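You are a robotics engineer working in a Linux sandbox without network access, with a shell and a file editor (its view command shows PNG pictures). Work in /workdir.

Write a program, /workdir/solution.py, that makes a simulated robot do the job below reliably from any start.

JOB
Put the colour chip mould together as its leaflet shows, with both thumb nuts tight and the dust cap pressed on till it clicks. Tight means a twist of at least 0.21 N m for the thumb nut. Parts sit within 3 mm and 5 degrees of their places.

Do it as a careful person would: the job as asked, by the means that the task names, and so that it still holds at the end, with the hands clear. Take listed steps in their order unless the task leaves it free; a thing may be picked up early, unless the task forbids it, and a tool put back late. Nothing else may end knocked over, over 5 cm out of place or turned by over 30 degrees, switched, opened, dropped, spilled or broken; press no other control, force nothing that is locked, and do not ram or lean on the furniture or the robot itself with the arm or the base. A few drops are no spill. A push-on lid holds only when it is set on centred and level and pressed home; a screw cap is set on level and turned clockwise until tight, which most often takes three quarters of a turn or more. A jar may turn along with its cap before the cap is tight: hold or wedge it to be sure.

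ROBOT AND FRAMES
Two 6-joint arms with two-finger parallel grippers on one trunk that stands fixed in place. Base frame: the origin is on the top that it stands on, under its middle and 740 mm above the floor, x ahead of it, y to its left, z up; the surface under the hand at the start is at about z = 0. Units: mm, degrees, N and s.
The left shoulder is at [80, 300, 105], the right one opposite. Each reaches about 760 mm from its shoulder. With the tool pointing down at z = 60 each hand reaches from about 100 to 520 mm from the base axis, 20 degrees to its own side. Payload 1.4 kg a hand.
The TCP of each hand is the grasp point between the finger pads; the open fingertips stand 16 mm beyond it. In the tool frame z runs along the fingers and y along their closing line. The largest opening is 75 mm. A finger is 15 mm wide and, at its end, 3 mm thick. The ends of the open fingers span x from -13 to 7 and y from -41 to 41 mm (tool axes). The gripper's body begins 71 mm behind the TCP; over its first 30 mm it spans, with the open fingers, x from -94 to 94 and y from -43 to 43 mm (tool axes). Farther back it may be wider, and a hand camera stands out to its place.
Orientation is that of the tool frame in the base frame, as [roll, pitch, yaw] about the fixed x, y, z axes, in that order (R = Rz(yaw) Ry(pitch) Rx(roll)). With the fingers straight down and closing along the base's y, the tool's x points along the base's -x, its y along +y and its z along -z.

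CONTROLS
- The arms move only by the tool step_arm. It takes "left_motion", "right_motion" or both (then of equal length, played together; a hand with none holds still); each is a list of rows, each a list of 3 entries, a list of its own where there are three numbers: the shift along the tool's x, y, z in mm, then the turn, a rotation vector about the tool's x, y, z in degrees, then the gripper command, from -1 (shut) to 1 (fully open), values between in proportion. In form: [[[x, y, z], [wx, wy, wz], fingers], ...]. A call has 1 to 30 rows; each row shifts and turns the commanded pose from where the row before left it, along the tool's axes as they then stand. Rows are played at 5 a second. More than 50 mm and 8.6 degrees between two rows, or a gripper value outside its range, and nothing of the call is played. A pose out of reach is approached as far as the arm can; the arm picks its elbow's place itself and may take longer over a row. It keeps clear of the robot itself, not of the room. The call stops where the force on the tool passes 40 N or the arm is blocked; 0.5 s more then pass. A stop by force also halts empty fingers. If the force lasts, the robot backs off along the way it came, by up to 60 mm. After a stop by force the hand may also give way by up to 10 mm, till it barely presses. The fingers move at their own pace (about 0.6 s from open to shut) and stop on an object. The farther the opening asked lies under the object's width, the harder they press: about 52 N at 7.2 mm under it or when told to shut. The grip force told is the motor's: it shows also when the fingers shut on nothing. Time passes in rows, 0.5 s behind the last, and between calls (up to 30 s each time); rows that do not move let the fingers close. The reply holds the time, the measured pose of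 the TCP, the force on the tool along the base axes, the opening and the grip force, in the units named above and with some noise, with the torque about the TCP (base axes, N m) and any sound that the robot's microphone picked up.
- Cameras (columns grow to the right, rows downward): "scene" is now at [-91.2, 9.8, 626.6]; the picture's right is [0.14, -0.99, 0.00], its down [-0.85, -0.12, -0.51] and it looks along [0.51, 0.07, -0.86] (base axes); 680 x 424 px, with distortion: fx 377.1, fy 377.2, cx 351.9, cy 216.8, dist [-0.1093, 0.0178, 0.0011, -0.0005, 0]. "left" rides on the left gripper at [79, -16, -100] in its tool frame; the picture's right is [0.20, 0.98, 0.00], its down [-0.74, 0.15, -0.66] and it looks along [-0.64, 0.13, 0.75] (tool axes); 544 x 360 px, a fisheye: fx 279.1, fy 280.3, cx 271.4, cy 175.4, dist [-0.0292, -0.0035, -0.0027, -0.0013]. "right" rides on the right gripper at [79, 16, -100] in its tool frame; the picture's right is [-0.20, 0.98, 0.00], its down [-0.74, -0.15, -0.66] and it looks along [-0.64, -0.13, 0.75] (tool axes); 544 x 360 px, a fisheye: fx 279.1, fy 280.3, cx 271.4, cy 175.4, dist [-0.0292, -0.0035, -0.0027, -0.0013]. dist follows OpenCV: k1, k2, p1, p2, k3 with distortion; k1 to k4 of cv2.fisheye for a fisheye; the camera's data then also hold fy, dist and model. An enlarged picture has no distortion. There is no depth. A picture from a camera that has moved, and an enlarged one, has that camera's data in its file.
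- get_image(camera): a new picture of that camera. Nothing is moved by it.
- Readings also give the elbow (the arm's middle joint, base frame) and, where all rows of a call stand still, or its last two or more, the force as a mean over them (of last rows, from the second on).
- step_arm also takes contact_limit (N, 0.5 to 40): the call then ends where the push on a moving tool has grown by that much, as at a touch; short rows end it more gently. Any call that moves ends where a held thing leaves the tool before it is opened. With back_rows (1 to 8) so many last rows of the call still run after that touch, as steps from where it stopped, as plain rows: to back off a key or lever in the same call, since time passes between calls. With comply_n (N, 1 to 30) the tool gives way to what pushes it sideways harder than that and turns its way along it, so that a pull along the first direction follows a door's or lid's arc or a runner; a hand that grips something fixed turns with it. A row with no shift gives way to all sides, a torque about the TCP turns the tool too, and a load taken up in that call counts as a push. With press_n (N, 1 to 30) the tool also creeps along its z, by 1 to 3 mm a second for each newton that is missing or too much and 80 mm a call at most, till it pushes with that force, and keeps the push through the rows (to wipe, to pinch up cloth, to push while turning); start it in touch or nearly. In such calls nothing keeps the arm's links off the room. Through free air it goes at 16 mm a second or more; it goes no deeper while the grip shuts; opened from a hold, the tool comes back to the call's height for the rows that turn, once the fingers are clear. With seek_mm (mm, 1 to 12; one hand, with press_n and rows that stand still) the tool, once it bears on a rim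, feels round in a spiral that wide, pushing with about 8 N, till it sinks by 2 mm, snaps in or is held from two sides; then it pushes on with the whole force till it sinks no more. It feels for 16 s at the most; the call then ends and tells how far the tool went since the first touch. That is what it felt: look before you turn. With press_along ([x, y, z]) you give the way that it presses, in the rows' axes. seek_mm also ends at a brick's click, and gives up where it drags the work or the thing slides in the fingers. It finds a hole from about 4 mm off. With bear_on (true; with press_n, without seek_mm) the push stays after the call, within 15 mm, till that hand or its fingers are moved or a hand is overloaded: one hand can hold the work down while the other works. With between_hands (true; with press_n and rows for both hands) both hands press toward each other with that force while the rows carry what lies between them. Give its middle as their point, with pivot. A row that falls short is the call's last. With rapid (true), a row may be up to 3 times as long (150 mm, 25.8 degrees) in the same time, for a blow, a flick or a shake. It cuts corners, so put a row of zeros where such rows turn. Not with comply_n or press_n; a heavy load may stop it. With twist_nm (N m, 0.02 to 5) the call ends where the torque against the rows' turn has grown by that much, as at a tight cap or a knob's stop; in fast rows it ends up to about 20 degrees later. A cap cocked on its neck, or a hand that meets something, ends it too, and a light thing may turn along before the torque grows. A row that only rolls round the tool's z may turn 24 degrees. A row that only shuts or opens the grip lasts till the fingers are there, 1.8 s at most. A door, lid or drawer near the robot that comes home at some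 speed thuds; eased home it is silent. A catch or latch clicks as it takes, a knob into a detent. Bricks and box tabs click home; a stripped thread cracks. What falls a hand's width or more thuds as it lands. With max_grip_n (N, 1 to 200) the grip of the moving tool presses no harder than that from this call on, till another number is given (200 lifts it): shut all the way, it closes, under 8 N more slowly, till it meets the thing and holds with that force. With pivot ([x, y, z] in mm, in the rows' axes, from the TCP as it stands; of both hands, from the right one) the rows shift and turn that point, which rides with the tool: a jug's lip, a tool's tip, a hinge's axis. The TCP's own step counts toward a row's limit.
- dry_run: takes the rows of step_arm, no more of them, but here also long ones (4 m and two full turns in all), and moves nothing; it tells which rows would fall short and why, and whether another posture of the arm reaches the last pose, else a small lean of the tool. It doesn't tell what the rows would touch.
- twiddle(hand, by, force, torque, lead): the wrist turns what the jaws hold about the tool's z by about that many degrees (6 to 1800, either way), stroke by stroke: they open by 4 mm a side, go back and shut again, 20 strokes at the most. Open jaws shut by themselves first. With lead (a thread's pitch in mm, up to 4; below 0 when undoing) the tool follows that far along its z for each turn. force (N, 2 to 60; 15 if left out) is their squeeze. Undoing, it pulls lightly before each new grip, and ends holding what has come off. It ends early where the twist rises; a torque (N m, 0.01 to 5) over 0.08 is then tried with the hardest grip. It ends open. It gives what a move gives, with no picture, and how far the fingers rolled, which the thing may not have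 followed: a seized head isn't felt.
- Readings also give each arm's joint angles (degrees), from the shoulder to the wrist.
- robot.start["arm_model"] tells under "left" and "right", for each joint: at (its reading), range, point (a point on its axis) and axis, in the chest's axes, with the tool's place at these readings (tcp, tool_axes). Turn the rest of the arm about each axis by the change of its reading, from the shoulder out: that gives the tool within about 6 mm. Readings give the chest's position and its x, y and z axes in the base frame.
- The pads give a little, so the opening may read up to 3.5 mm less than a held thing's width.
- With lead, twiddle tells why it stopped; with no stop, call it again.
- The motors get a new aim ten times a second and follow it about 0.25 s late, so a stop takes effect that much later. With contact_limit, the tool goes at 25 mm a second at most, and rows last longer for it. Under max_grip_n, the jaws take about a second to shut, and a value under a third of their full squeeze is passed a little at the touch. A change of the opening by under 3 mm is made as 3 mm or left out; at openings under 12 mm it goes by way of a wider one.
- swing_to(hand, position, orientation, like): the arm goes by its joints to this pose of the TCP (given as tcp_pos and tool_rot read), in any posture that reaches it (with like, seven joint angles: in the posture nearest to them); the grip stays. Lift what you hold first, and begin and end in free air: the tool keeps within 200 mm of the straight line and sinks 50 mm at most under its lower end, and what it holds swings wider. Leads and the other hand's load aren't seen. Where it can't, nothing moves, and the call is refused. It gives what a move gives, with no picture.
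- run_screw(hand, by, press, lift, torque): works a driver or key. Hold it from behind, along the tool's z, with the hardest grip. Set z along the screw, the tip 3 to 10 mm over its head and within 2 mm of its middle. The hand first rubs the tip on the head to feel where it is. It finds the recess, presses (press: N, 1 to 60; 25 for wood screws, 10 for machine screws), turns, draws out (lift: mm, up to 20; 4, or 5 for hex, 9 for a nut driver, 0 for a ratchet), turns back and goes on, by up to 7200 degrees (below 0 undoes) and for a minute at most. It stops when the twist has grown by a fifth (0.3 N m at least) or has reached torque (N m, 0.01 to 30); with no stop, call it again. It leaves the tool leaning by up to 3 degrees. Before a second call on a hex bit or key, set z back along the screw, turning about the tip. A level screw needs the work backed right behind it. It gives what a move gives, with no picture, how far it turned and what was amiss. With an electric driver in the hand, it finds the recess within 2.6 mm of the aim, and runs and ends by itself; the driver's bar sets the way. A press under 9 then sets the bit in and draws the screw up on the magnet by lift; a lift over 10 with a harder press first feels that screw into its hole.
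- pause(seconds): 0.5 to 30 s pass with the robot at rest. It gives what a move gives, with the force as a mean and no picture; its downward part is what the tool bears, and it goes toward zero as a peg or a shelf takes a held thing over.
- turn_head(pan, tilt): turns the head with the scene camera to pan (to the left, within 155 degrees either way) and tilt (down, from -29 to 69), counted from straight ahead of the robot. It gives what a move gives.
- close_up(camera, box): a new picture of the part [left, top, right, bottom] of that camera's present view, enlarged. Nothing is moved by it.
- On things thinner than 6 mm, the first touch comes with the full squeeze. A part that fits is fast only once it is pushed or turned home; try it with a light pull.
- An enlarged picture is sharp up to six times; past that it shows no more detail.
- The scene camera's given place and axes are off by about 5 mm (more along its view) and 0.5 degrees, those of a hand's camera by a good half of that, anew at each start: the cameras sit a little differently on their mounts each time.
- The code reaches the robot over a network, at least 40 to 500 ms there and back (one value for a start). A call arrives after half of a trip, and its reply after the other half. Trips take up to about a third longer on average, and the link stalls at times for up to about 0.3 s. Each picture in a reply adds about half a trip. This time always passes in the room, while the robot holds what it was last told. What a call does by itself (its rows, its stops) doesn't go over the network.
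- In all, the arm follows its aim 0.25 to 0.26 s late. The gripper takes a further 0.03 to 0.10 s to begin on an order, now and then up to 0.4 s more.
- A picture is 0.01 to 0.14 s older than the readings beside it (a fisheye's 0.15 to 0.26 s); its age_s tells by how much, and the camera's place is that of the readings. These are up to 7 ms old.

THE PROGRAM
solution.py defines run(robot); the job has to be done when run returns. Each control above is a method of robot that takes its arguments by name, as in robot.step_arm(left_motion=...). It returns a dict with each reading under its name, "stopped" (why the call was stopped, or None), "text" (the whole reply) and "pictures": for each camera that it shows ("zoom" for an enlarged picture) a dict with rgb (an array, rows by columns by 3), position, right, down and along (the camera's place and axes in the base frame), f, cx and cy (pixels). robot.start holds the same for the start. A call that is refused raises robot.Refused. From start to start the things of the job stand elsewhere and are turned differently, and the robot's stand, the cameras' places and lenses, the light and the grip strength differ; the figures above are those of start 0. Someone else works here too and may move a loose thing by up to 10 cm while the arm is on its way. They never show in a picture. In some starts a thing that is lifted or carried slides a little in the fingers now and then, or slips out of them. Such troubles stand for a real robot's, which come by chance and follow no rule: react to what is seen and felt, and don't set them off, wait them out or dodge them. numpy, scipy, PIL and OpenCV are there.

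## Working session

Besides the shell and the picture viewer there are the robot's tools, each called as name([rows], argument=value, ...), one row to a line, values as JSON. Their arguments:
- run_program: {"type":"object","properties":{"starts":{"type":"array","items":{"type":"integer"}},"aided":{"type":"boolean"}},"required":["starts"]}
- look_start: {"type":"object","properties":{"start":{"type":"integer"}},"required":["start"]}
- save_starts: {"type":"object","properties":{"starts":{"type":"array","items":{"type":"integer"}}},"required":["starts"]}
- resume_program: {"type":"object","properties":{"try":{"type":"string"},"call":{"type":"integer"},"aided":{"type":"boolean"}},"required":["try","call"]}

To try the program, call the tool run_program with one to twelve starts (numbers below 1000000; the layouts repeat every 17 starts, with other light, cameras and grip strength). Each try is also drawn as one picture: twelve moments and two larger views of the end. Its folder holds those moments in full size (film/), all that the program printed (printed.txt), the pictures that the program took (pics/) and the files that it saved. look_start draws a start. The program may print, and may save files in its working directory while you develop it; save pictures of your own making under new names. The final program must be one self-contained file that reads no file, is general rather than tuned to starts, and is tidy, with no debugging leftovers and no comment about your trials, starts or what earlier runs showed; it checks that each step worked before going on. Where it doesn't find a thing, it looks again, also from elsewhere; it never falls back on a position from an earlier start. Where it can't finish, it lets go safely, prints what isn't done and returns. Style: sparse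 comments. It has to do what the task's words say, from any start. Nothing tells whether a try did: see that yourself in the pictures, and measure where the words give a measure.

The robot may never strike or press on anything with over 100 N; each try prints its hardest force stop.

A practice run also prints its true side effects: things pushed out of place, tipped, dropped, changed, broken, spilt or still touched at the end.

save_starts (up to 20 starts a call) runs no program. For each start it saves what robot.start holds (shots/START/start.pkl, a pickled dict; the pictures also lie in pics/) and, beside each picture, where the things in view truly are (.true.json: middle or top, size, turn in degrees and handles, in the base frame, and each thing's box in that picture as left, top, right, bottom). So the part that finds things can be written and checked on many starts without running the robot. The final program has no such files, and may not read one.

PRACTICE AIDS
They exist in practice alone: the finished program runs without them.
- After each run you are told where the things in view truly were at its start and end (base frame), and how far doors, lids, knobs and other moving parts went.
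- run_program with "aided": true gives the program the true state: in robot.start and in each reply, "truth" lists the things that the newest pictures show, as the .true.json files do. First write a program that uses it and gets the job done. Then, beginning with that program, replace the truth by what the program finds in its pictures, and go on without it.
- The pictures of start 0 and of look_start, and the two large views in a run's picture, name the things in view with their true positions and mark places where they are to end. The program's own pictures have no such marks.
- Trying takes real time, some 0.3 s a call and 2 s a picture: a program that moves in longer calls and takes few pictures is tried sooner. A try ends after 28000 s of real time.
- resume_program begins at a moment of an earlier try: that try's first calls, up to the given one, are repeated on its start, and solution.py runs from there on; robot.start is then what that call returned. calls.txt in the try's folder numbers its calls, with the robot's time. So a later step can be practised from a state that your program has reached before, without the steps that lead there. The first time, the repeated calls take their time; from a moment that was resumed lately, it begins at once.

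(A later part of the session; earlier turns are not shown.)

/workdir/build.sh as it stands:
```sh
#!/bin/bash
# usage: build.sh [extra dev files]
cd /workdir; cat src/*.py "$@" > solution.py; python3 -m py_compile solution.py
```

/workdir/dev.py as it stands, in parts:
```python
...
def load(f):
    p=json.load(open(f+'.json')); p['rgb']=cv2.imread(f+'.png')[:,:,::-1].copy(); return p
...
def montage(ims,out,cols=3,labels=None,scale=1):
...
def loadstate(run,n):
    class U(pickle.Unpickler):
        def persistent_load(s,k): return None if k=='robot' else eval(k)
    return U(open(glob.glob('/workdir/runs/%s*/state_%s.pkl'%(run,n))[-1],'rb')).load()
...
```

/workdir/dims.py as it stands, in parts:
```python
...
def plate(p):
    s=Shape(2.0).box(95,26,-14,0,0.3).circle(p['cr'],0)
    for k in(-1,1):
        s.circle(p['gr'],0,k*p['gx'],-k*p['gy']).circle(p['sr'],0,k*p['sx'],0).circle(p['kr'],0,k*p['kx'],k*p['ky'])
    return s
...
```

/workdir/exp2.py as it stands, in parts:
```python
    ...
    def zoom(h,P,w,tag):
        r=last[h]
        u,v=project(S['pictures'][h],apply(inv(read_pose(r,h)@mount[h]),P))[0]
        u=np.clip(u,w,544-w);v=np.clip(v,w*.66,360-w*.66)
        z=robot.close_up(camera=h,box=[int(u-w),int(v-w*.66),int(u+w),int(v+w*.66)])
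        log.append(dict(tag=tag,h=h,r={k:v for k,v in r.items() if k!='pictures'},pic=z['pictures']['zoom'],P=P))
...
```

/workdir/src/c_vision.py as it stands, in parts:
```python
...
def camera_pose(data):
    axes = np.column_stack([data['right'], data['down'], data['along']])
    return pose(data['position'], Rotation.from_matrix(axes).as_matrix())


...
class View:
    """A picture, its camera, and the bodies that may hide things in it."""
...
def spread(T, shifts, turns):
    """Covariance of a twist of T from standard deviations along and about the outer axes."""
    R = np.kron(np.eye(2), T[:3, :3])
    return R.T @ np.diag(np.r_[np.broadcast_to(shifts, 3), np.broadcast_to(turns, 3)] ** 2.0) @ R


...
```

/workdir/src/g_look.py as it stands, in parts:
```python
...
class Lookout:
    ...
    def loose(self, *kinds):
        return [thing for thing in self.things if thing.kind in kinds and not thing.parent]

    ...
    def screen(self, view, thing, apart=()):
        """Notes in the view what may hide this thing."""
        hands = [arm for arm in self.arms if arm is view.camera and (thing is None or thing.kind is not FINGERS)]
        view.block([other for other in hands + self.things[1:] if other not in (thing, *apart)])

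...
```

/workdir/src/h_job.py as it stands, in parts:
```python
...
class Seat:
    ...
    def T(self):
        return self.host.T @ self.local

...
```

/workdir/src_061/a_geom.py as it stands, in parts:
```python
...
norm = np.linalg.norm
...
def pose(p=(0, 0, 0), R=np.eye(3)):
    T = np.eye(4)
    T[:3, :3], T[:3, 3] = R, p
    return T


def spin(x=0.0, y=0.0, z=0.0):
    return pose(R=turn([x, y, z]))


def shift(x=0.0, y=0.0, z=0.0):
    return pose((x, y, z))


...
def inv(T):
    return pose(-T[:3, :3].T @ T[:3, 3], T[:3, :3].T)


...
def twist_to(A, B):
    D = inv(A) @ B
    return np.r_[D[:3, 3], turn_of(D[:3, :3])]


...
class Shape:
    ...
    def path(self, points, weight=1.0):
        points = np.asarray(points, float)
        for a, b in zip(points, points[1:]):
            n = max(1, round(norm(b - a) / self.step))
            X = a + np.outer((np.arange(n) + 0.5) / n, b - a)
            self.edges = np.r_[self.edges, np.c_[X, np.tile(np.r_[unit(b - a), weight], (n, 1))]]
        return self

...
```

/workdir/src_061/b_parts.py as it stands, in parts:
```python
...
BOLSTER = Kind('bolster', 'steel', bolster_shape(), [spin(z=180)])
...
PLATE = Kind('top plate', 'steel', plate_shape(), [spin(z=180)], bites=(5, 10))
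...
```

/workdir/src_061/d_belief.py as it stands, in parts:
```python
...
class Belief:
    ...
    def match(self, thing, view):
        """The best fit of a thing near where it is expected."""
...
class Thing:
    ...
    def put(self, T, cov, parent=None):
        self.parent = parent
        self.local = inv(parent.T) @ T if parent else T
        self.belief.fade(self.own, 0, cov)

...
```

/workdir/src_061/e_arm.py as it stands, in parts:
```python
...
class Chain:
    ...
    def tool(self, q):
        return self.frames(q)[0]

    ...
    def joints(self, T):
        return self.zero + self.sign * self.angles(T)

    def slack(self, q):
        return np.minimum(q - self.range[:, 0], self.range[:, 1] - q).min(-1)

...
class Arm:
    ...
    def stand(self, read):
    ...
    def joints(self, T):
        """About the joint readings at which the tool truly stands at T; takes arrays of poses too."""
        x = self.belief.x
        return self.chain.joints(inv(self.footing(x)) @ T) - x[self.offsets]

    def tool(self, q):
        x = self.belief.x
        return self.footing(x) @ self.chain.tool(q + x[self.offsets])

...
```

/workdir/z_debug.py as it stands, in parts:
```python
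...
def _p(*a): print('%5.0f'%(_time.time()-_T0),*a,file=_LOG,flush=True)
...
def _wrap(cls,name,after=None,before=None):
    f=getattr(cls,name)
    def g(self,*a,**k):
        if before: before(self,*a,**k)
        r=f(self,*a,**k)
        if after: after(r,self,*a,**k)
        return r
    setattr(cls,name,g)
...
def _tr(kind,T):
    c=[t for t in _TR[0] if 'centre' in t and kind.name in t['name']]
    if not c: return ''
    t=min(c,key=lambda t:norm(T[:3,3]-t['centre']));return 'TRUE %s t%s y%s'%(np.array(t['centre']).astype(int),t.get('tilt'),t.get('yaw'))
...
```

View /workdir/v/a.png

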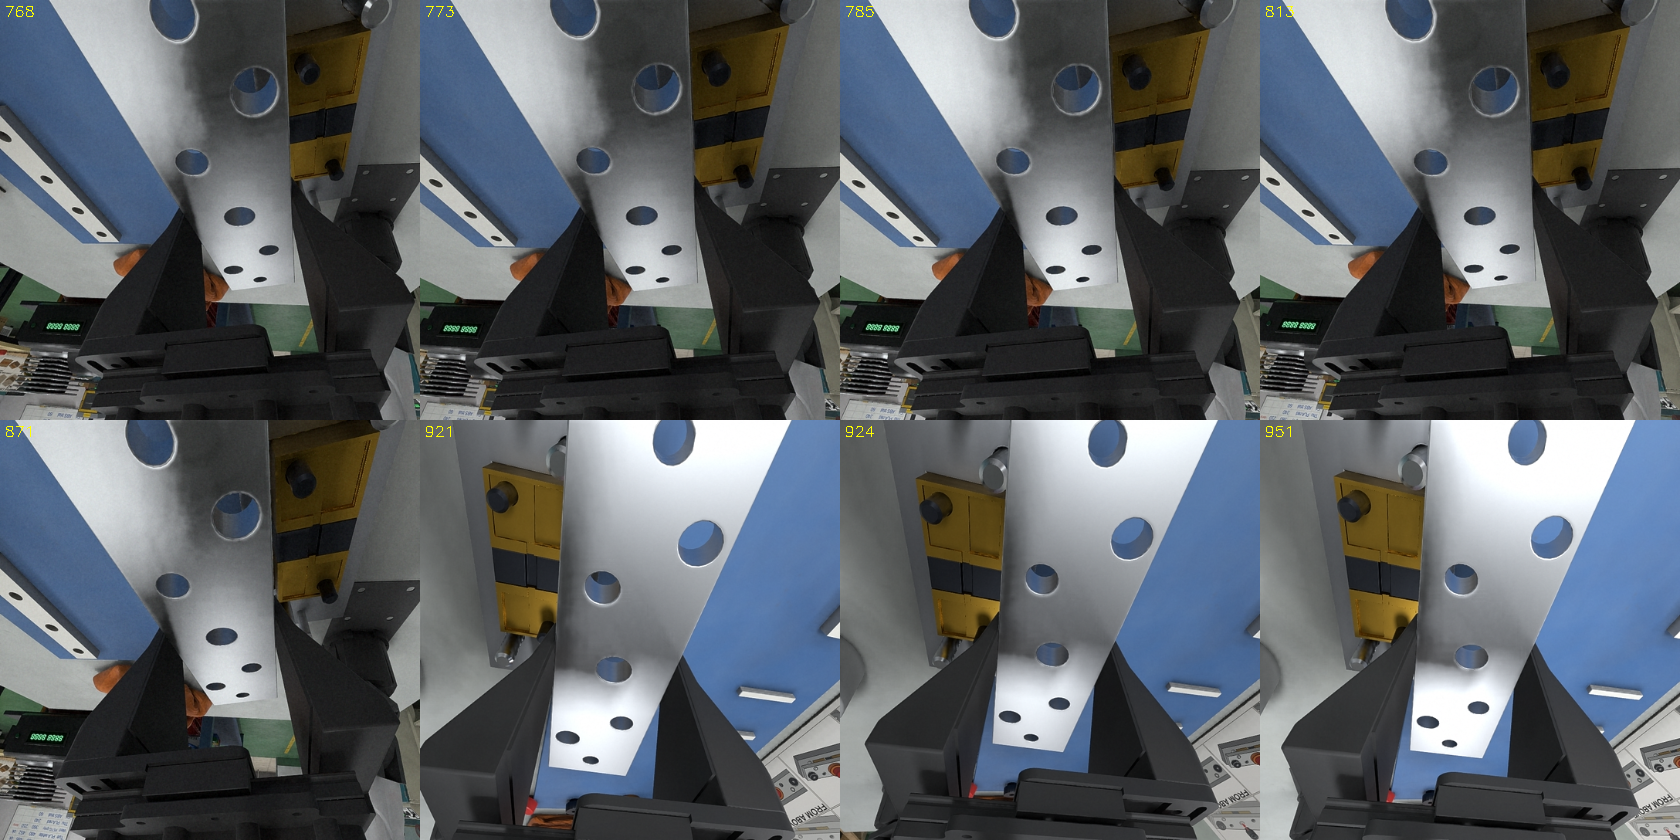

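```bash
cd /workdir; grep -n "def loosen" -A8 src/d_belief.py; grep -n "^def spread" -A8 src/*.py; grep -n "def fade" -A8 src/d_belief.py; for r in runs/*_start{190,207,224,241,173,156}; do [ -f $r/log.txt ] && echo $r $(grep " bolster score" $r/log.txt | grep -o "TRUE.*" | uniq | awk 'NR==1{print} {l=$0} END{print l}' | tr '\n' ' ') $(grep -c "does not go in" $r/log.txt) $(grep END $r/log.txt | cut -c1-60); done
python3 - <<'E'
from dev import *
d='runs/062_start275/'
calls=[l.split() for l in open(d+'calls.txt')]
t=[float(c[1]) for c in calls if c[3]=='close_up']
fs=sorted(glob.glob(d+'pics/*zoom.json'),key=lambda f:int(re.findall(r'/(\d+)_',f)[-1]))
sel=[(f,tt) for f,tt in zip(fs,t) if 120<tt<275 and abs(json.load(open(f))['position'][0]-150)<90 and json.load(open(f))['position'][2]<300]
print(len(sel))
sel=sel[-15:]
montage([cv2.resize(cv2.imread(f[:-4]+'png')[:,:,::-1],(330,330)) for f,_ in sel],'v/a.png',5,['%s %.0fs'%(os.path.basename(f)[:3],tt) for f,tt in sel])
E
```

```text
92:    def loosen(self, shifts, turns):
93-        self.belief.fade(self.own, 1, spread(self.T, shifts, turns))
94-
95-    def pose(self, x):
96-        T = moved(self.local, x[self.own])
97-        return self.parent.pose(x) @ T if self.parent else T
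98-
99-    @property
100-    def T(self):
src/c_vision.py:165:def spread(T, shifts, turns):
src/c_vision.py-166-    """Covariance of a twist of T from standard deviations along and about the outer axes."""
src/c_vision.py-167-    R = np.kron(np.eye(2), T[:3, :3])
src/c_vision.py-168-    return R.T @ np.diag(np.r_[np.broadcast_to(shifts, 3), np.broadcast_to(turns, 3)] ** 2.0) @ R
src/c_vision.py-169-
src/c_vision.py-170-
src/c_vision.py-171-class Fit:
src/c_vision.py-172-    """A pose, how much of its outline is borne out (0 to 1), and what the pictures alone say of it."""
src/c_vision.py-173-
18:    def fade(self, slots, keep, fresh):
19-        """Keeps that share of what is known of the slots and adds a fresh covariance."""
20-        self.x[slots] *= keep
21-        self.P[slots] *= np.reshape(keep, (-1, 1))
22-        self.P[:, slots] *= keep
23-        self.P[np.ix_(slots, slots)] += fresh
24-
25-    def expect(self, thing, view):
26-        """Where the thing should appear, the Jacobian of that pose and its covariance."""
runs/043_start207 TRUE [146 131 40] t8 y-87.0 TRUE [140 131 39] t8 y-90.0 0 4301 END None cpu 457 clock 3107.8 calls 2146
runs/044_start241 TRUE [146 131 40] t8 y-87.0 TRUE [140 130 39] t8 y-90.0 0 3541 END None cpu 356 clock 2328.2 calls 1523
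runs/050_start241 TRUE [146 131 40] t8 y-87.0 TRUE [146 131 40] t8 y-87.0 0
runs/040_start173 TRUE [146 131 40] t8 y-87.0 TRUE [140 131 39] t8 y-90.0 0 3364 END None cpu 290 clock 2257.4 calls 1324
runs/039_start156 TRUE [146 131 40] t8 y-87.0 TRUE [146 131 40] t8 y-87.0 0 2468 END too many troubles cpu 494
9
```

View /workdir/v/a.png

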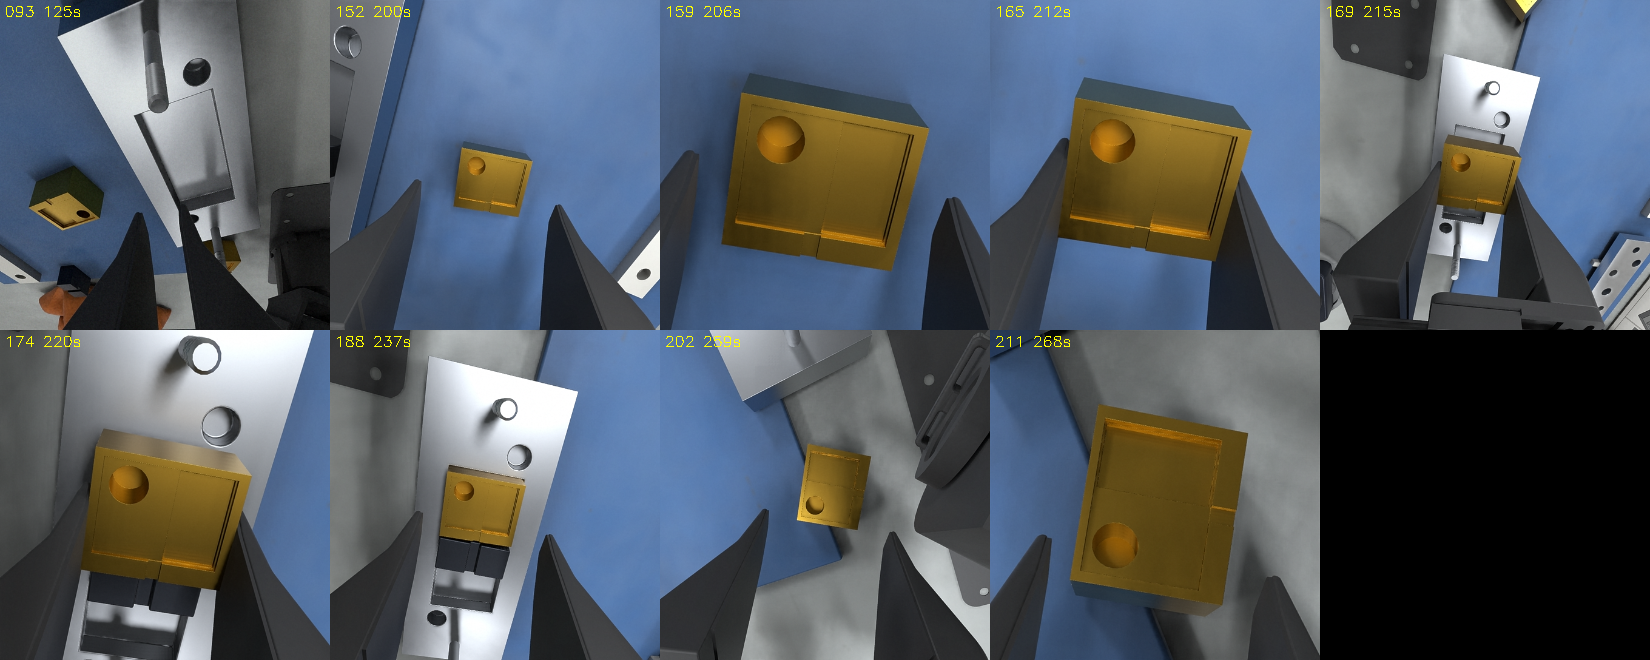

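```bash
cd /workdir; cat > z_exp.py <<'E'


def _stop(r,s):
    if s.seats[7].part: _p('END plate is on');raise SystemExit('plate is on')
_wrap(Job,'next_step',_stop)
def _stop2(s,t):
    if 'plate does not go in' in str(t): _p('END plate failed');raise SystemExit('plate failed')
_wrap(Job,'recover',before=_stop2)
def _tilt(r,s,view,host=None):
    b=s.bolster;_p('  MOULD',b.T[:3,3],'axis',b.T[:3,2]*57.3,'yaw %.1f'%np.degrees(np.arctan2(b.T[1,0],b.T[0,0])),_tr(BOLSTER,b.T))
_wrap(Hands,'sight_mould',_tilt)
E
./build.sh z_debug.py z_exp.py; cat mkstate.py
```

```text
import sys,glob,zlib,base64
f=glob.glob('runs/%s*/state_%s.pkl'%(sys.argv[1],sys.argv[2]))[-1]
open('z_state.py','w').write('\n_STATE=%r\n'%base64.b64encode(zlib.compress(open(f,'rb').read(),9)));print(f)
```

run_program(starts=[275], aided=true)

```text
start 275: the program crashed; ended at 851 s after 601 calls; force stops 0; side effects: none; picture: runs/063_start275/film.png
truly, at the start (base frame, mm): mould bolster middle [146.0, 131.0, 40.0], turned -87.0 degrees; cavity insert middle [256.0, 157.0, 21.0], turned 105.0 degrees; guide pin middle [447.0, 168.0, 29.0], turned 105.0 degrees; core pin middle [448.0, 246.0, 23.0], turned -121.0 degrees; cavity insert middle [154.0, 288.0, 19.0], turned -31.0 degrees; guide pin middle [451.0, 139.0, 29.0], turned -62.0 degrees; core pin middle [486.0, -138.0, 12.0], turned -46.0 degrees; runner block middle [335.0, 312.0, 21.0], turned -177.0 degrees; top plate middle [390.0, -5.0, 23.0], turned -90.0 degrees; sprue bush middle [384.0, -264.0, 25.0], turned -136.0 degrees; locating ring middle [321.0, -260.0, 14.0], turned -174.0 degrees; dust cap middle [157.0, -280.0, 13.0], turned 10.0 degrees; thumb nut middle [461.0, -230.0, 17.0], turned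 57.0 degrees; thumb nut middle [231.0, -268.0, 17.0], turned -32.0 degrees; orange t-shirt middle [353.0, 464.0, 32.0], its own corners (two of the hem, then the upper outer ends) [[393.0, 417.0, 2.0], [353.0, 481.0, 1.0], [372.0, 575.0, 7.0], [422.0, 495.0, 13.0]], the middle of its top edge [374.0, 584.0, 4.0], 19% lying open; folded orange t-shirt middle [281.0, -428.0, 31.0], turned -89.0 degrees
truly, at the end (base frame, mm): mould bolster middle [145.0, 131.0, 40.0], turned -87.0 degrees; cavity insert middle [148.0, 102.0, 29.0], turned -87.0 degrees; guide pin middle [132.0, 73.0, 35.0], turned 47.0 degrees; core pin middle [157.0, 94.0, 42.0], turned -121.0 degrees; cavity insert middle [145.0, 160.0, 28.0], turned 93.0 degrees; guide pin middle [159.0, 190.0, 38.0], turned -146.0 degrees; core pin middle [132.0, 168.0, 38.0], turned 36.0 degrees; runner block middle [147.0, 130.0, 29.0], turned -87.0 degrees; top plate middle [144.0, 132.0, 48.0], turned -87.0 degrees; orange t-shirt middle [353.0, 464.0, 32.0], its own corners (two of the hem, then the upper outer ends) [[393.0, 417.0, 2.0], [353.0, 481.0, 1.0], [372.0, 575.0, 7.0], [422.0, 495.0, 13.0]], the middle of its top edge [374.0, 584.0, 4.0], 19% lying open; blue kit board middle [315.0, 15.0, 12.0], turned -90.0 degrees; air compressor power switch middle [615.0, 666.0, 43.0], turned to -0.0 degrees (shut 0.0, open 50.0)
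truly, parts that move: air compressor power switch turns from 0 (shut) to 50 (open) degrees: -0 at the start, -0 to -0 on the way, -0 at the end
plate is on
```

```bash
cd /workdir; cp sol_061.py solution.py; grep "MOULD" runs/063_start275/log.txt | awk 'NR%3==1' | cut -c1-130; grep -n "plan top plate" runs/063_start275/log.txt | head -1; awk '/plan top plate/{f=1} f' runs/063_start275/log.txt | cut -c1-165 | tail -48; ls runs/063_start275 | grep state
```

```text
  231   MOULD [154.7 130.2  27.8] axis [-8.5  0.  56.7] yaw 92.7 TRUE [146 131  40] t8 y-87.0
  347   MOULD [155.  130.2  27.7] axis [-8.4 -0.  56.7] yaw 92.8 TRUE [146 131  40] t8 y-87.0
  401   MOULD [154.6 130.6  27.7] axis [-8.4 -0.  56.7] yaw 92.7 TRUE [146 131  40] t8 y-87.0
  542   MOULD [154.5 130.3  27.9] axis [-8.4 -0.  56.7] yaw 92.4 TRUE [146 131  40] t8 y-87.0
  601   MOULD [154.4 130.   28. ] axis [-8.4  0.  56.7] yaw 92.3 TRUE [146 131  40] t8 y-87.0
  836   MOULD [154.2 130.   28.1] axis [-8.3  0.  56.7] yaw 92.3 TRUE [146 131  40] t8 y-87.0
  899   MOULD [154.  129.3  27.9] axis [-8.3  0.1 56.7] yaw 92.2 TRUE [146 131  40] t8 y-87.0
  961   MOULD [153.3 129.8  27.9] axis [-8.3  0.1 56.7] yaw 92.2 TRUE [146 131  40] t8 y-87.0
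 1009   MOULD [154.  130.   27.7] axis [-8.4  0.1 56.7] yaw 92.1 TRUE [146 131  40] t8 y-87.0
467:  967 plan top plate left cost 36.1 from [395.8  -6.2  28.9] z [ -0.   -0.7 -10. ] to [149.2 131.6  54.4] z [ 1.5 -0.7 -9.9] seat 0 [64, 64]
  967 plan top plate left cost 36.1 from [395.8  -6.2  28.9] z [ -0.   -0.7 -10. ] to [149.2 131.6  54.4] z [ 1.5 -0.7 -9.9] seat 0 [64, 64]
  973 plan top plate right cost 23.7 from [395.8  -9.8  28.7] z [-0.   2.1 -9.8] to [149.4 127.9  54.2] z [ 1.3  2.1 -9.7] seat 0 [64, 64]
  978   grip right 75 -> 75.0 0.0
  979   o157 kit board score 0.92 seen 617 sur 3 d [-2.2  2.1 -1.9] [-0.2  0.5  0.1] at [317.6  15.   -1.9] TRUE [315  15  12] t0 y-90.0
  980   o158 top plate score 0.90 seen 531 sur 1 d [-2.   0.3  0.8] [ 0.2 -0.1  0.2] at [393.8  -7.4  23.8] TRUE [390  -5  23] t0 y-90.0
  980   o159 polish top plate 0.90 [393.8  -7.4  23.8] axis [ 0. -0. 10.] TRUE [390  -5  23] t0 y-90.0
  980   o160 top plate score 0.90 seen 531 sur 1 d [-0.1 -0.6  0.8] [ 0.1  0.  -0. ] at [393.8  -7.4  23.8] TRUE [390  -5  23] t0 y-90.0
  981 plan top plate right cost 22.4 from [393.9  -9.3  28.9] z [ 0.   2.1 -9.8] to [149.5 128.   54.1] z [ 1.4  2.1 -9.7] seat 0 [64, 64]
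  982   grip right 64 -> 64.0 0.0
  983   go [393.9  -9.3  63.9] miss [ 0.8 -0.2  3.3] [ 0.1 -0.3 -0.1] lag [1.7 3.4 1.9]
  984   go [393.9  -9.3  52.9] miss [0.4 0.6 0.6] [-0.1 -0.2 -0. ] lag [ 1.   3.1 -0.9]
  985   o161 top plate score 0.83 seen 497 sur 0 d [-0.4 -0.5 -0.3] [-0.1  0.1  0. ] at [393.6  -7.6  22.9] TRUE [390  -5  23] t0 y-90.0
  986   go [393.8  -9.5  32.9] miss [0.1 0.2 0.4] [-0.  -0.2 -0. ] lag [ 1.   3.1 -0.9]
  987   go [393.8  -9.5  28.9] miss [0.2 0.3 0.1] [-0.  -0.3 -0. ] lag [ 1.3  2.6 -2.4]
  990   grip right 0 -> 52.0 52.8
  994   go [393.5  -9.2  74.1] miss [ 0.9  1.4 -2.2] [-0.7  0.8 -0. ] lag [3.  3.  6.4]
  995   o162 top plate score 0.82 seen 489 sur 3 d [ 0.6 -0.6  0.4] [ 0.1 -0.   0.1] at [396.6  -6.7  66.2] TRUE [393  -4  66] t1 y-90.0
  995   held [-0.1 -0.5  5.6] axis [-11.9   0.  -56. ]
 1002   o163 top plate score 0.85 seen 460 sur 2 d [-0.3 -0.3  0.4] [-0.2  0.1 -0.1] at [188.8 131.8 107.2] TRUE [183 133 106] t7 y-88.0
 1002   held [ 0.  -0.3  5.3] axis [-12.1  -0.1 -56. ]
 1002   o164 bolster score 0.62 seen 152 sur 1 d [0.2 1.  1.1] [ 0.3 -0.1  0.1] at [153.5 131.2  28.8] TRUE [146 131  40] t8 y-87.0
 1002   MOULD [153.3 130.3  27.7] axis [-8.4  0.1 56.7] yaw 92.1 TRUE [146 131  40] t8 y-87.0
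 1007   go [187.9 131.   99.1] miss [0.4 0.3 1.1] [-1.7  1.1 -0.2] lag [ 2.8  3.7 15.2]
 1008   o165 top plate score 0.88 seen 455 sur 0 d [-0.1 -0.2  0.1] [-0.  0. -0.] at [190.8 131.7  95. ] TRUE [184 133  94] t7 y-88.0
 1008   held [ 0.1 -0.3  5.3] axis [-12.1  -0.1 -56. ]
 1009   o166 bolster score 0.61 seen 154 sur 4 d [ 1.2  0.1 -0. ] [ 0.1 -0.1 -0.1] at [154.6 130.4  27.7] TRUE [146 131  40] t8 y-87.0
 1009   MOULD [154.  130.   27.7] axis [-8.4  0.1 56.7] yaw 92.1 TRUE [146 131  40] t8 y-87.0
 1014   go [144.3 129.1  91.4] miss [-0.3 -0.1  0.8] [-2.3  0.8  0.2] lag [ 1.2  3.3 14.4]
 1014   height 39.1 off [-0.3  0.3] F [-0.7, 0.1, -3.6]
 1017   go [144.6 129.1  89.5] miss [-0.6 -0.1 -0.1] [-2.4  0.8  0.2] lag [ 2.3  3.8 14.8]
 1017   height 36.2 off [-0.3  0.7] F [0.2, 0.6, -3.8]
 1020   go [144.8 129.1  88. ] miss [-0.4  0.3  1.4] [-2.3  0.8  0.2] lag [ 2.4  3.9 13.4]
 1020   height 36.2 off [0.1 0.2] F [0.3, 1.9, -2.9]
 1020   height 36.2 off [0.1 0.2] F [0.3, 1.9, -2.9]
 1022   height 27.2 off [-0.1  0.7] F [0.6, 4.4, -2.1]
 1026   height 16.5 off [1.1 1. ] F [-0.3, 0.4, -3.9]
 1030   height 5.9 off [0.4 0.2] F [-0.6, 0.4, -3.7]
 1034   height 2.0 off [ 1.1 -0.2] F [-1.9, 0.6, 0.3]
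 1037   height 2.0 off [ 1.1 -0.2] F [-1.2, 0.8, -1.1]
 1037   height 2.0 off [ 1.1 -0.2] F [-1.2, 0.8, -1.1]
 1042   grip right 64 -> 64.0 0.0
 1045   o167 bolster score 0.69 seen 414 sur 3 d [-1.   0.1  1.2] [ 0.2 -0.   0.2] at [153.  130.2  28.9] TRUE [145 131  40] t8 y-87.0
 1045   MOULD [153.7 129.8  27.7] axis [-8.4  0.1 56.7] yaw 92.2 TRUE [145 131  40] t8 y-87.0
 1045   o168 top plate score 0.88 seen 490 sur 4 d [-0.1  1.5 -0.4] [0.  1.1 0.1] at [150.6 131.3  48.1] TRUE [144 132  48] t8 y-87.0
 1045 INSTALLED top plate [ 0.5  0.1 -0.   0.  -0.   0. ] clock 850.6 call 601
 1045 STATE setting in the thumb nut 601
 1045 END plate is on
state_133.pkl
state_219.pkl
state_312.pkl
state_344.pkl
state_44.pkl
state_468.pkl
state_509.pkl
state_548.pkl
state_551.pkl
state_601.pkl
state_63.pkl
state_88.pkl
```

```bash
cd /workdir; cat > t39.py <<'E'
from dev import *
import copy
d='runs/062_start275/'
calls=[l.split() for l in open(d+'calls.txt')]
t=[float(c[1]) for c in calls if c[3]=='close_up']
fs=sorted(glob.glob(d+'pics/*zoom.json'),key=lambda f:int(re.findall(r'/(\d+)_',f)[-1]))
J=loadstate('063',551);x0,P0=J.belief.x.copy(),J.belief.P.copy()
b=J.bolster;plate=J.loose(PLATE)[0];B=b.T;held=None
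ims=[];labs=[]
for f,tt in zip(fs,t):
    p=json.load(open(f))
    if not(700<tt<1480 and p['position'][2]<400 and p['position'][0]<270): continue
    pic=load(f[:-5]);C=camera_pose(pic)
    def fitness(arm):
        T=C@inv(arm.seat);q=arm.chain.joints(T);return norm(twist_to(arm.chain.tool(q),T))+1e3*(arm.chain.slack(q)<-5)+5*(abs(p['position'][1]-300*arm.side)>420)
    arm=min(J.arms,key=fitness)
    J.belief.x[:]=x0;J.belief.P[:]=P0
    arm.stand(C@inv(arm.seat));v=View(pic,arm)
    laden=tt>905 and arm.T[2,3]<125 and abs(arm.T[1,3]-130)<12 and 165<arm.T[0,3]<200
    out=''
    if laden:
        arm.opening=52
        T=pose(arm.T[:3,3]-5.3*B[:3,2],B[:3,:3]);plate.put(T,spread(T,4,3))
        J.screen(v,plate);pf=J.belief.match(plate,v);plate.put(pf.T,0)
    else: plate.put(shift(390,-5,23)@spin(z=90),0)
    b.put(B,spread(B,(5,5,1),(0.7,0.7,2)));J.screen(v,b);fit=J.belief.match(b,v)
    if fit.score>.55 and fit.seen>100: B=fit.T
    if laden: out='plate %.2f'%pf.score+str(twist_to(B,min(pf.T@PLATE.alike,key=lambda T:norm(twist_to(B,T)[3:]))).round(1))
    print(os.path.basename(f)[:4],'%.0f'%tt,arm.name[0],arm.T[:3,3].round(),'B %.2f %3.0f'%(fit.score,fit.seen),fit.T[:3,3].round(1),(fit.T[:3,2]*57.3)[:2].round(1),'yaw %.1f'%np.degrees(np.arctan2(fit.T[1,0],fit.T[0,0])),out)
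E
timeout 280 python3 t39.py
```

```text
538_ 723 l [126.  75. 127.] B 0.84 631 [154.5 130.1  27.2] [-8.2  0.2] yaw 92.4 
541_ 727 l [132.  76.  76.] B 0.77 320 [154.6 129.5  27.7] [-8.4  0.1] yaw 92.4 
552_ 739 l [130.  74. 104.] B 0.87 455 [154.4 129.4  27.8] [-8.4  0.2] yaw 92.3 
576_ 777 l [158. 187. 132.] B 0.86 860 [152.7 130.6  27.6] [-8.2  0. ] yaw 92.2 
579_ 781 l [161. 188.  84.] B 0.83 217 [153.9 131.   27.2] [-8.3 -0.1] yaw 92.5 
589_ 792 l [158. 190. 113.] B 0.90 438 [152.9 130.6  28. ] [-8.3 -0.1] yaw 92.2 
592_ 796 l [187. 108. 100.] B 0.90 561 [153.1 129.9  27.8] [-8.2  0.1] yaw 92.1 
624_ 835 r [186. 132. 111.] B 0.33 497 [153.1 129.9  27.5] [-8.6 -0.8] yaw 92.0 
629_ 840 r [189. 130.  99.] B 0.27 427 [153.9 130.5  26.1] [-8.1 -1.2] yaw 92.9 
643_ 858 r [191. 128. 100.] B 0.27 436 [153.8 130.8  26.4] [-8.3 -0.5] yaw 93.2 
660_ 883 r [191. 132. 101.] B 0.23 474 [152.7 128.8  28. ] [-7.6  0.5] yaw 92.0 
673_ 901 r [197. 131. 103.] B 0.30 463 [148.2 128.5  28.3] [-8.4  0.1] yaw 93.4 
685_ 919 r [195. 131.  98.] B 0.78 142 [158.9 130.6  26.8] [-8.6 -1.3] yaw 94.4 plate 0.84[ -0.4 -46.7  59.9   0.9   1.6   0.6]
698_ 938 r [197. 132. 101.] B 0.78 148 [159.2 130.6  27.1] [-8.1 -1.1] yaw 94.5 plate 0.82[  0.4 -48.6  62.2   0.7   1.3   0.4]
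710_ 954 r [197. 128. 102.] B 0.77 146 [158.9 130.2  26.7] [-8.  -1.3] yaw 94.4 plate 0.86[ -2.7 -47.9  64.    0.8   1.3   0.4]
720_ 970 r [196. 133. 102.] B 0.77 147 [159.1 130.5  26.8] [-7.8 -1.1] yaw 94.5 plate 0.86[  1.7 -47.5  63.8   0.5   1.3   0.3]
768_ 1028 r [193. 129. 115.] B 0.77 149 [157.6 131.   27. ] [-7.8 -1.1] yaw 94.6 plate 0.86[ -3.5 -47.6  78.    1.3   1.8   0.5]
773_ 1033 r [195. 132. 101.] B 0.83 162 [157.3 130.7  27. ] [-7.9 -0.9] yaw 94.6 plate 0.84[ -0.1 -47.3  63.9   1.1   0.7   0.4]
785_ 1050 r [194. 130. 100.] B 0.81 168 [157.5 130.4  27.1] [-7.8 -0.8] yaw 94.5 plate 0.86[ -1.4 -46.8  62.7   0.6   0.9   0.3]
798_ 1068 r [195. 133. 101.] B 0.84 165 [159.3 129.9  27.4] [-7.8 -0.7] yaw 94.3 plate 0.84[  1.8 -45.6  63.3   0.7   1.1   0.6]
813_ 1091 r [196. 131. 100.] B 0.79 142 [159.1 130.7  27.2] [-7.8 -0.6] yaw 94.3 plate 0.86[ -0.9 -46.3  62.2   0.6   1.1   0.7]
827_ 1109 r [195. 131.  97.] B 0.80 165 [159.  130.3  27.8] [-7.6 -0.7] yaw 94.3 plate 0.83[ -1.1 -44.7  59.6   0.3   1.    0.5]
843_ 1133 r [197. 131. 101.] B 0.82 169 [159.5 129.9  27.9] [-7.6 -0.4] yaw 94.1 plate 0.84[ -0.3 -47.   62.5   0.3   0.4   0.3]
856_ 1152 r [197. 128.  98.] B 0.79 140 [158.8 129.9  27.9] [-7.5 -0.5] yaw 94.1 plate 0.84[ -3.6 -46.7  60.4   0.2   0.8   0. ]
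871_ 1172 r [196. 134. 100.] B 0.74 165 [159.2 127.9  29. ] [-7.2 -0.6] yaw 94.1 plate 0.84[  5.4 -46.   61.7  -0.2   1.3   0.3]
921_ 1244 l [189. 133. 115.] B 0.73 166 [159.3 129.2  29.2] [-7.2 -0.4] yaw 94.4 plate 0.84[ -1.1 -40.6  75.1   0.2  -0.7  -0.4]
924_ 1247 l [193. 136.  97.] B 0.73 159 [159.6 129.8  29.2] [-7.1 -0.2] yaw 94.8 plate 0.84[  0.4 -42.   57.3  -0.1  -0.8   0. ]
938_ 1266 l [195. 138.  99.] B 0.68 320 [147.8 129.5  29. ] [-7.6 -0.1] yaw 94.3 plate 0.86[  1.1 -56.3  57.2   0.3  -0.3   0.3]
951_ 1285 l [192. 134.  98.] B 0.94 169 [148.5 129.9  28.7] [-7.5 -0.3] yaw 94.5 plate 0.85[ -1.9 -52.6  57.1   0.6  -0.5   0.1]
964_ 1302 l [194. 136.  99.] B 0.95 171 [147.8 129.5  28.4] [-7.4 -0.2] yaw 94.3 plate 0.85[  0.1 -55.6  57.5   0.2  -0.3   0.1]
977_ 1321 l [195. 136. 100.] B 0.94 189 [147.5 129.3  28.4] [-7.  -0.2] yaw 94.2 plate 0.84[  0.8 -56.4  59.5  -0.1  -0.5   0.3]
991_ 1340 l [191. 136. 100.] B 0.92 181 [146.9 129.8  27.7] [-7.  -0.1] yaw 94.3 plate 0.83[ -0.7 -53.3  59.8  -0.5  -0.1  -0.1]
1005 1360 l [193. 138.  99.] B 0.91 185 [148.1 129.6  27.5] [-6.6  0. ] yaw 94.4 plate 0.83[  2.3 -53.3  60.1  -1.1  -0.5  -0. ]
1020 1379 l [194. 132. 100.] B 0.91 193 [147.7 129.4  27.4] [-6.3 -0. ] yaw 94.3 plate 0.83[ -4.1 -54.4  60.9  -1.2  -0.3   0.1]
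1073 1451 r [192. 126. 121.] B 0.75 154 [157.3 130.2  27.4] [-6.4 -0.4] yaw 93.9 plate 0.86[ -5.4 -44.8  83.9  -0.3   0.7   0.6]
1078 1456 r [194. 132. 101.] B 0.80 141 [157.1 130.   27.4] [-6.5 -0.3] yaw 93.8 plate 0.87[  0.2 -45.4  63.7  -0.3   0.1   0.6]
1090 1474 r [194. 130. 101.] B 0.82 166 [157.7 129.2  27.5] [-6.9 -0.1] yaw 93.8 plate 0.86[ -0.5 -45.3  63.   -0.1   0.4   0.3]
```

```bash
cd /workdir && cmp solution.py sol_061.py && echo same && wc solution.py && ls
```

```text
same
  2283  13591 110445 solution.py
__pycache__
an4.py
build.sh
bushlog.py
cal.pkl
cal.py
dev.py
dims.py
dryxy.pkl
e1.py
e2.py
e3.py
e4.py
e5.py
e6.py
e7.py
ed.py
errfit.py
exp1.py
exp2.py
exp3.py
exp4.py
fing.py
fits.pkl
kin.py
lg.sh
mkstate.py
mont.py
mounts.pkl
pics
rect.py
runs
shots
show.py
sol_045.py
sol_061.py
solution.py
src
src_030
src_035
src_036
src_037
src_041
src_043
src_044
src_061
start0
t.py
t1.py
t10.py
t11.py
t12.py
t13.py
t14.py
t15.py
t16.py
t17.py
t18.py
t19.py
t2.py
t20.py
t21.py
t22.py
t23.py
t24.py
t25.py
t26.py
t27.py
t28.py
t29.py
t3.py
t30.py
t31.py
t32.py
t33.py
t34.py
t35.py
t36.py
t37.py
t38.py
t39.py
t4.py
t5.py
t6.py
t7.py
t8.py
t9.py
tscan.py
tsurvey.py
tvis.py
v
z_debug.py
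z_exp.py
z_exp_push.py
z_state.py
z_truth.py
```

```bash
cd /workdir && python -m py_compile solution.py && echo compiles; grep -nE '^\s*(import|from) ' solution.py; echo '--- file/debug use'; grep -nEi 'open\(|pickle|imwrite|imread|np\.save|np\.load|truth|debug|\.json|os\.|sleep' solution.py; echo '--- comments'; grep -n '#' solution.py; echo '--- prints'; grep -n 'print(' solution.py; echo '--- trial words'; grep -nEi 'trial|earlier run|start [0-9]|layout' solution.py; ls runs | tail -8
```

```text
compiles
5:from collections import Counter, defaultdict
6:from functools import lru_cache
7:from itertools import product
9:import cv2
10:import numpy as np
11:from scipy.spatial import ConvexHull
12:from scipy.spatial.transform import Rotation
--- file/debug use
--- comments
22:# ---------------------------------------------------------------- geometry
213:# ---------------------------------------------------------------- the kit
216:LEAFLET_FOOT = 180.0   # from the board's middle
217:PAD = np.array([-1.0, 0.0, 16.0])   # middle of the fingertips' end, in the tool's frame
231:        self.pallor = 0.25 / self.radius * (len(bites) > 1)   # how much smaller than its model it may look
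384:# ---------------------------------------------------------------- seeing
670:# ---------------------------------------------------------------- what is known
726:        for draw in draws * 0.8 if kind is FINGERS else ():   # one finger may fit while the other doesn't
804:# ---------------------------------------------------------------- the arms
1023:# ---------------------------------------------------------------- planning
1040:        self.spurned = []   # arms and tool poses that have led to trouble
1221:# ---------------------------------------------------------------- finding things
1243:        self.misled = defaultdict(list)   # by kind: where one was lost, and how likely it had been a phantom
1532:# ---------------------------------------------------------------- handling
1663:                if yaw and part.sighted and not move:   # from this side the arm itself may hide it
1826:                return inside and height < 4.5   # it may be the fingers that bear
1837:        if seat.kind is BUSH:   # it may be a tight fit
1872:                if seat.aside:   # slides it against the pocket's end
1921:    TRAVEL = 2120   # degrees from the stud's end to just short of the plate
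2011:            except Failed:   # the fingers have jumped over the knurl
2019:# ---------------------------------------------------------------- the job
--- prints
2276:        print('The mould is together, its nuts are tight and the cap has clicked.')
2278:        print('Not done:', trouble)
2283:            print('The hands are not parked:', trouble)
--- trial words
062_start269
062_start270
062_start271
062_start272
062_start273
062_start274
062_start275
063_start275
```

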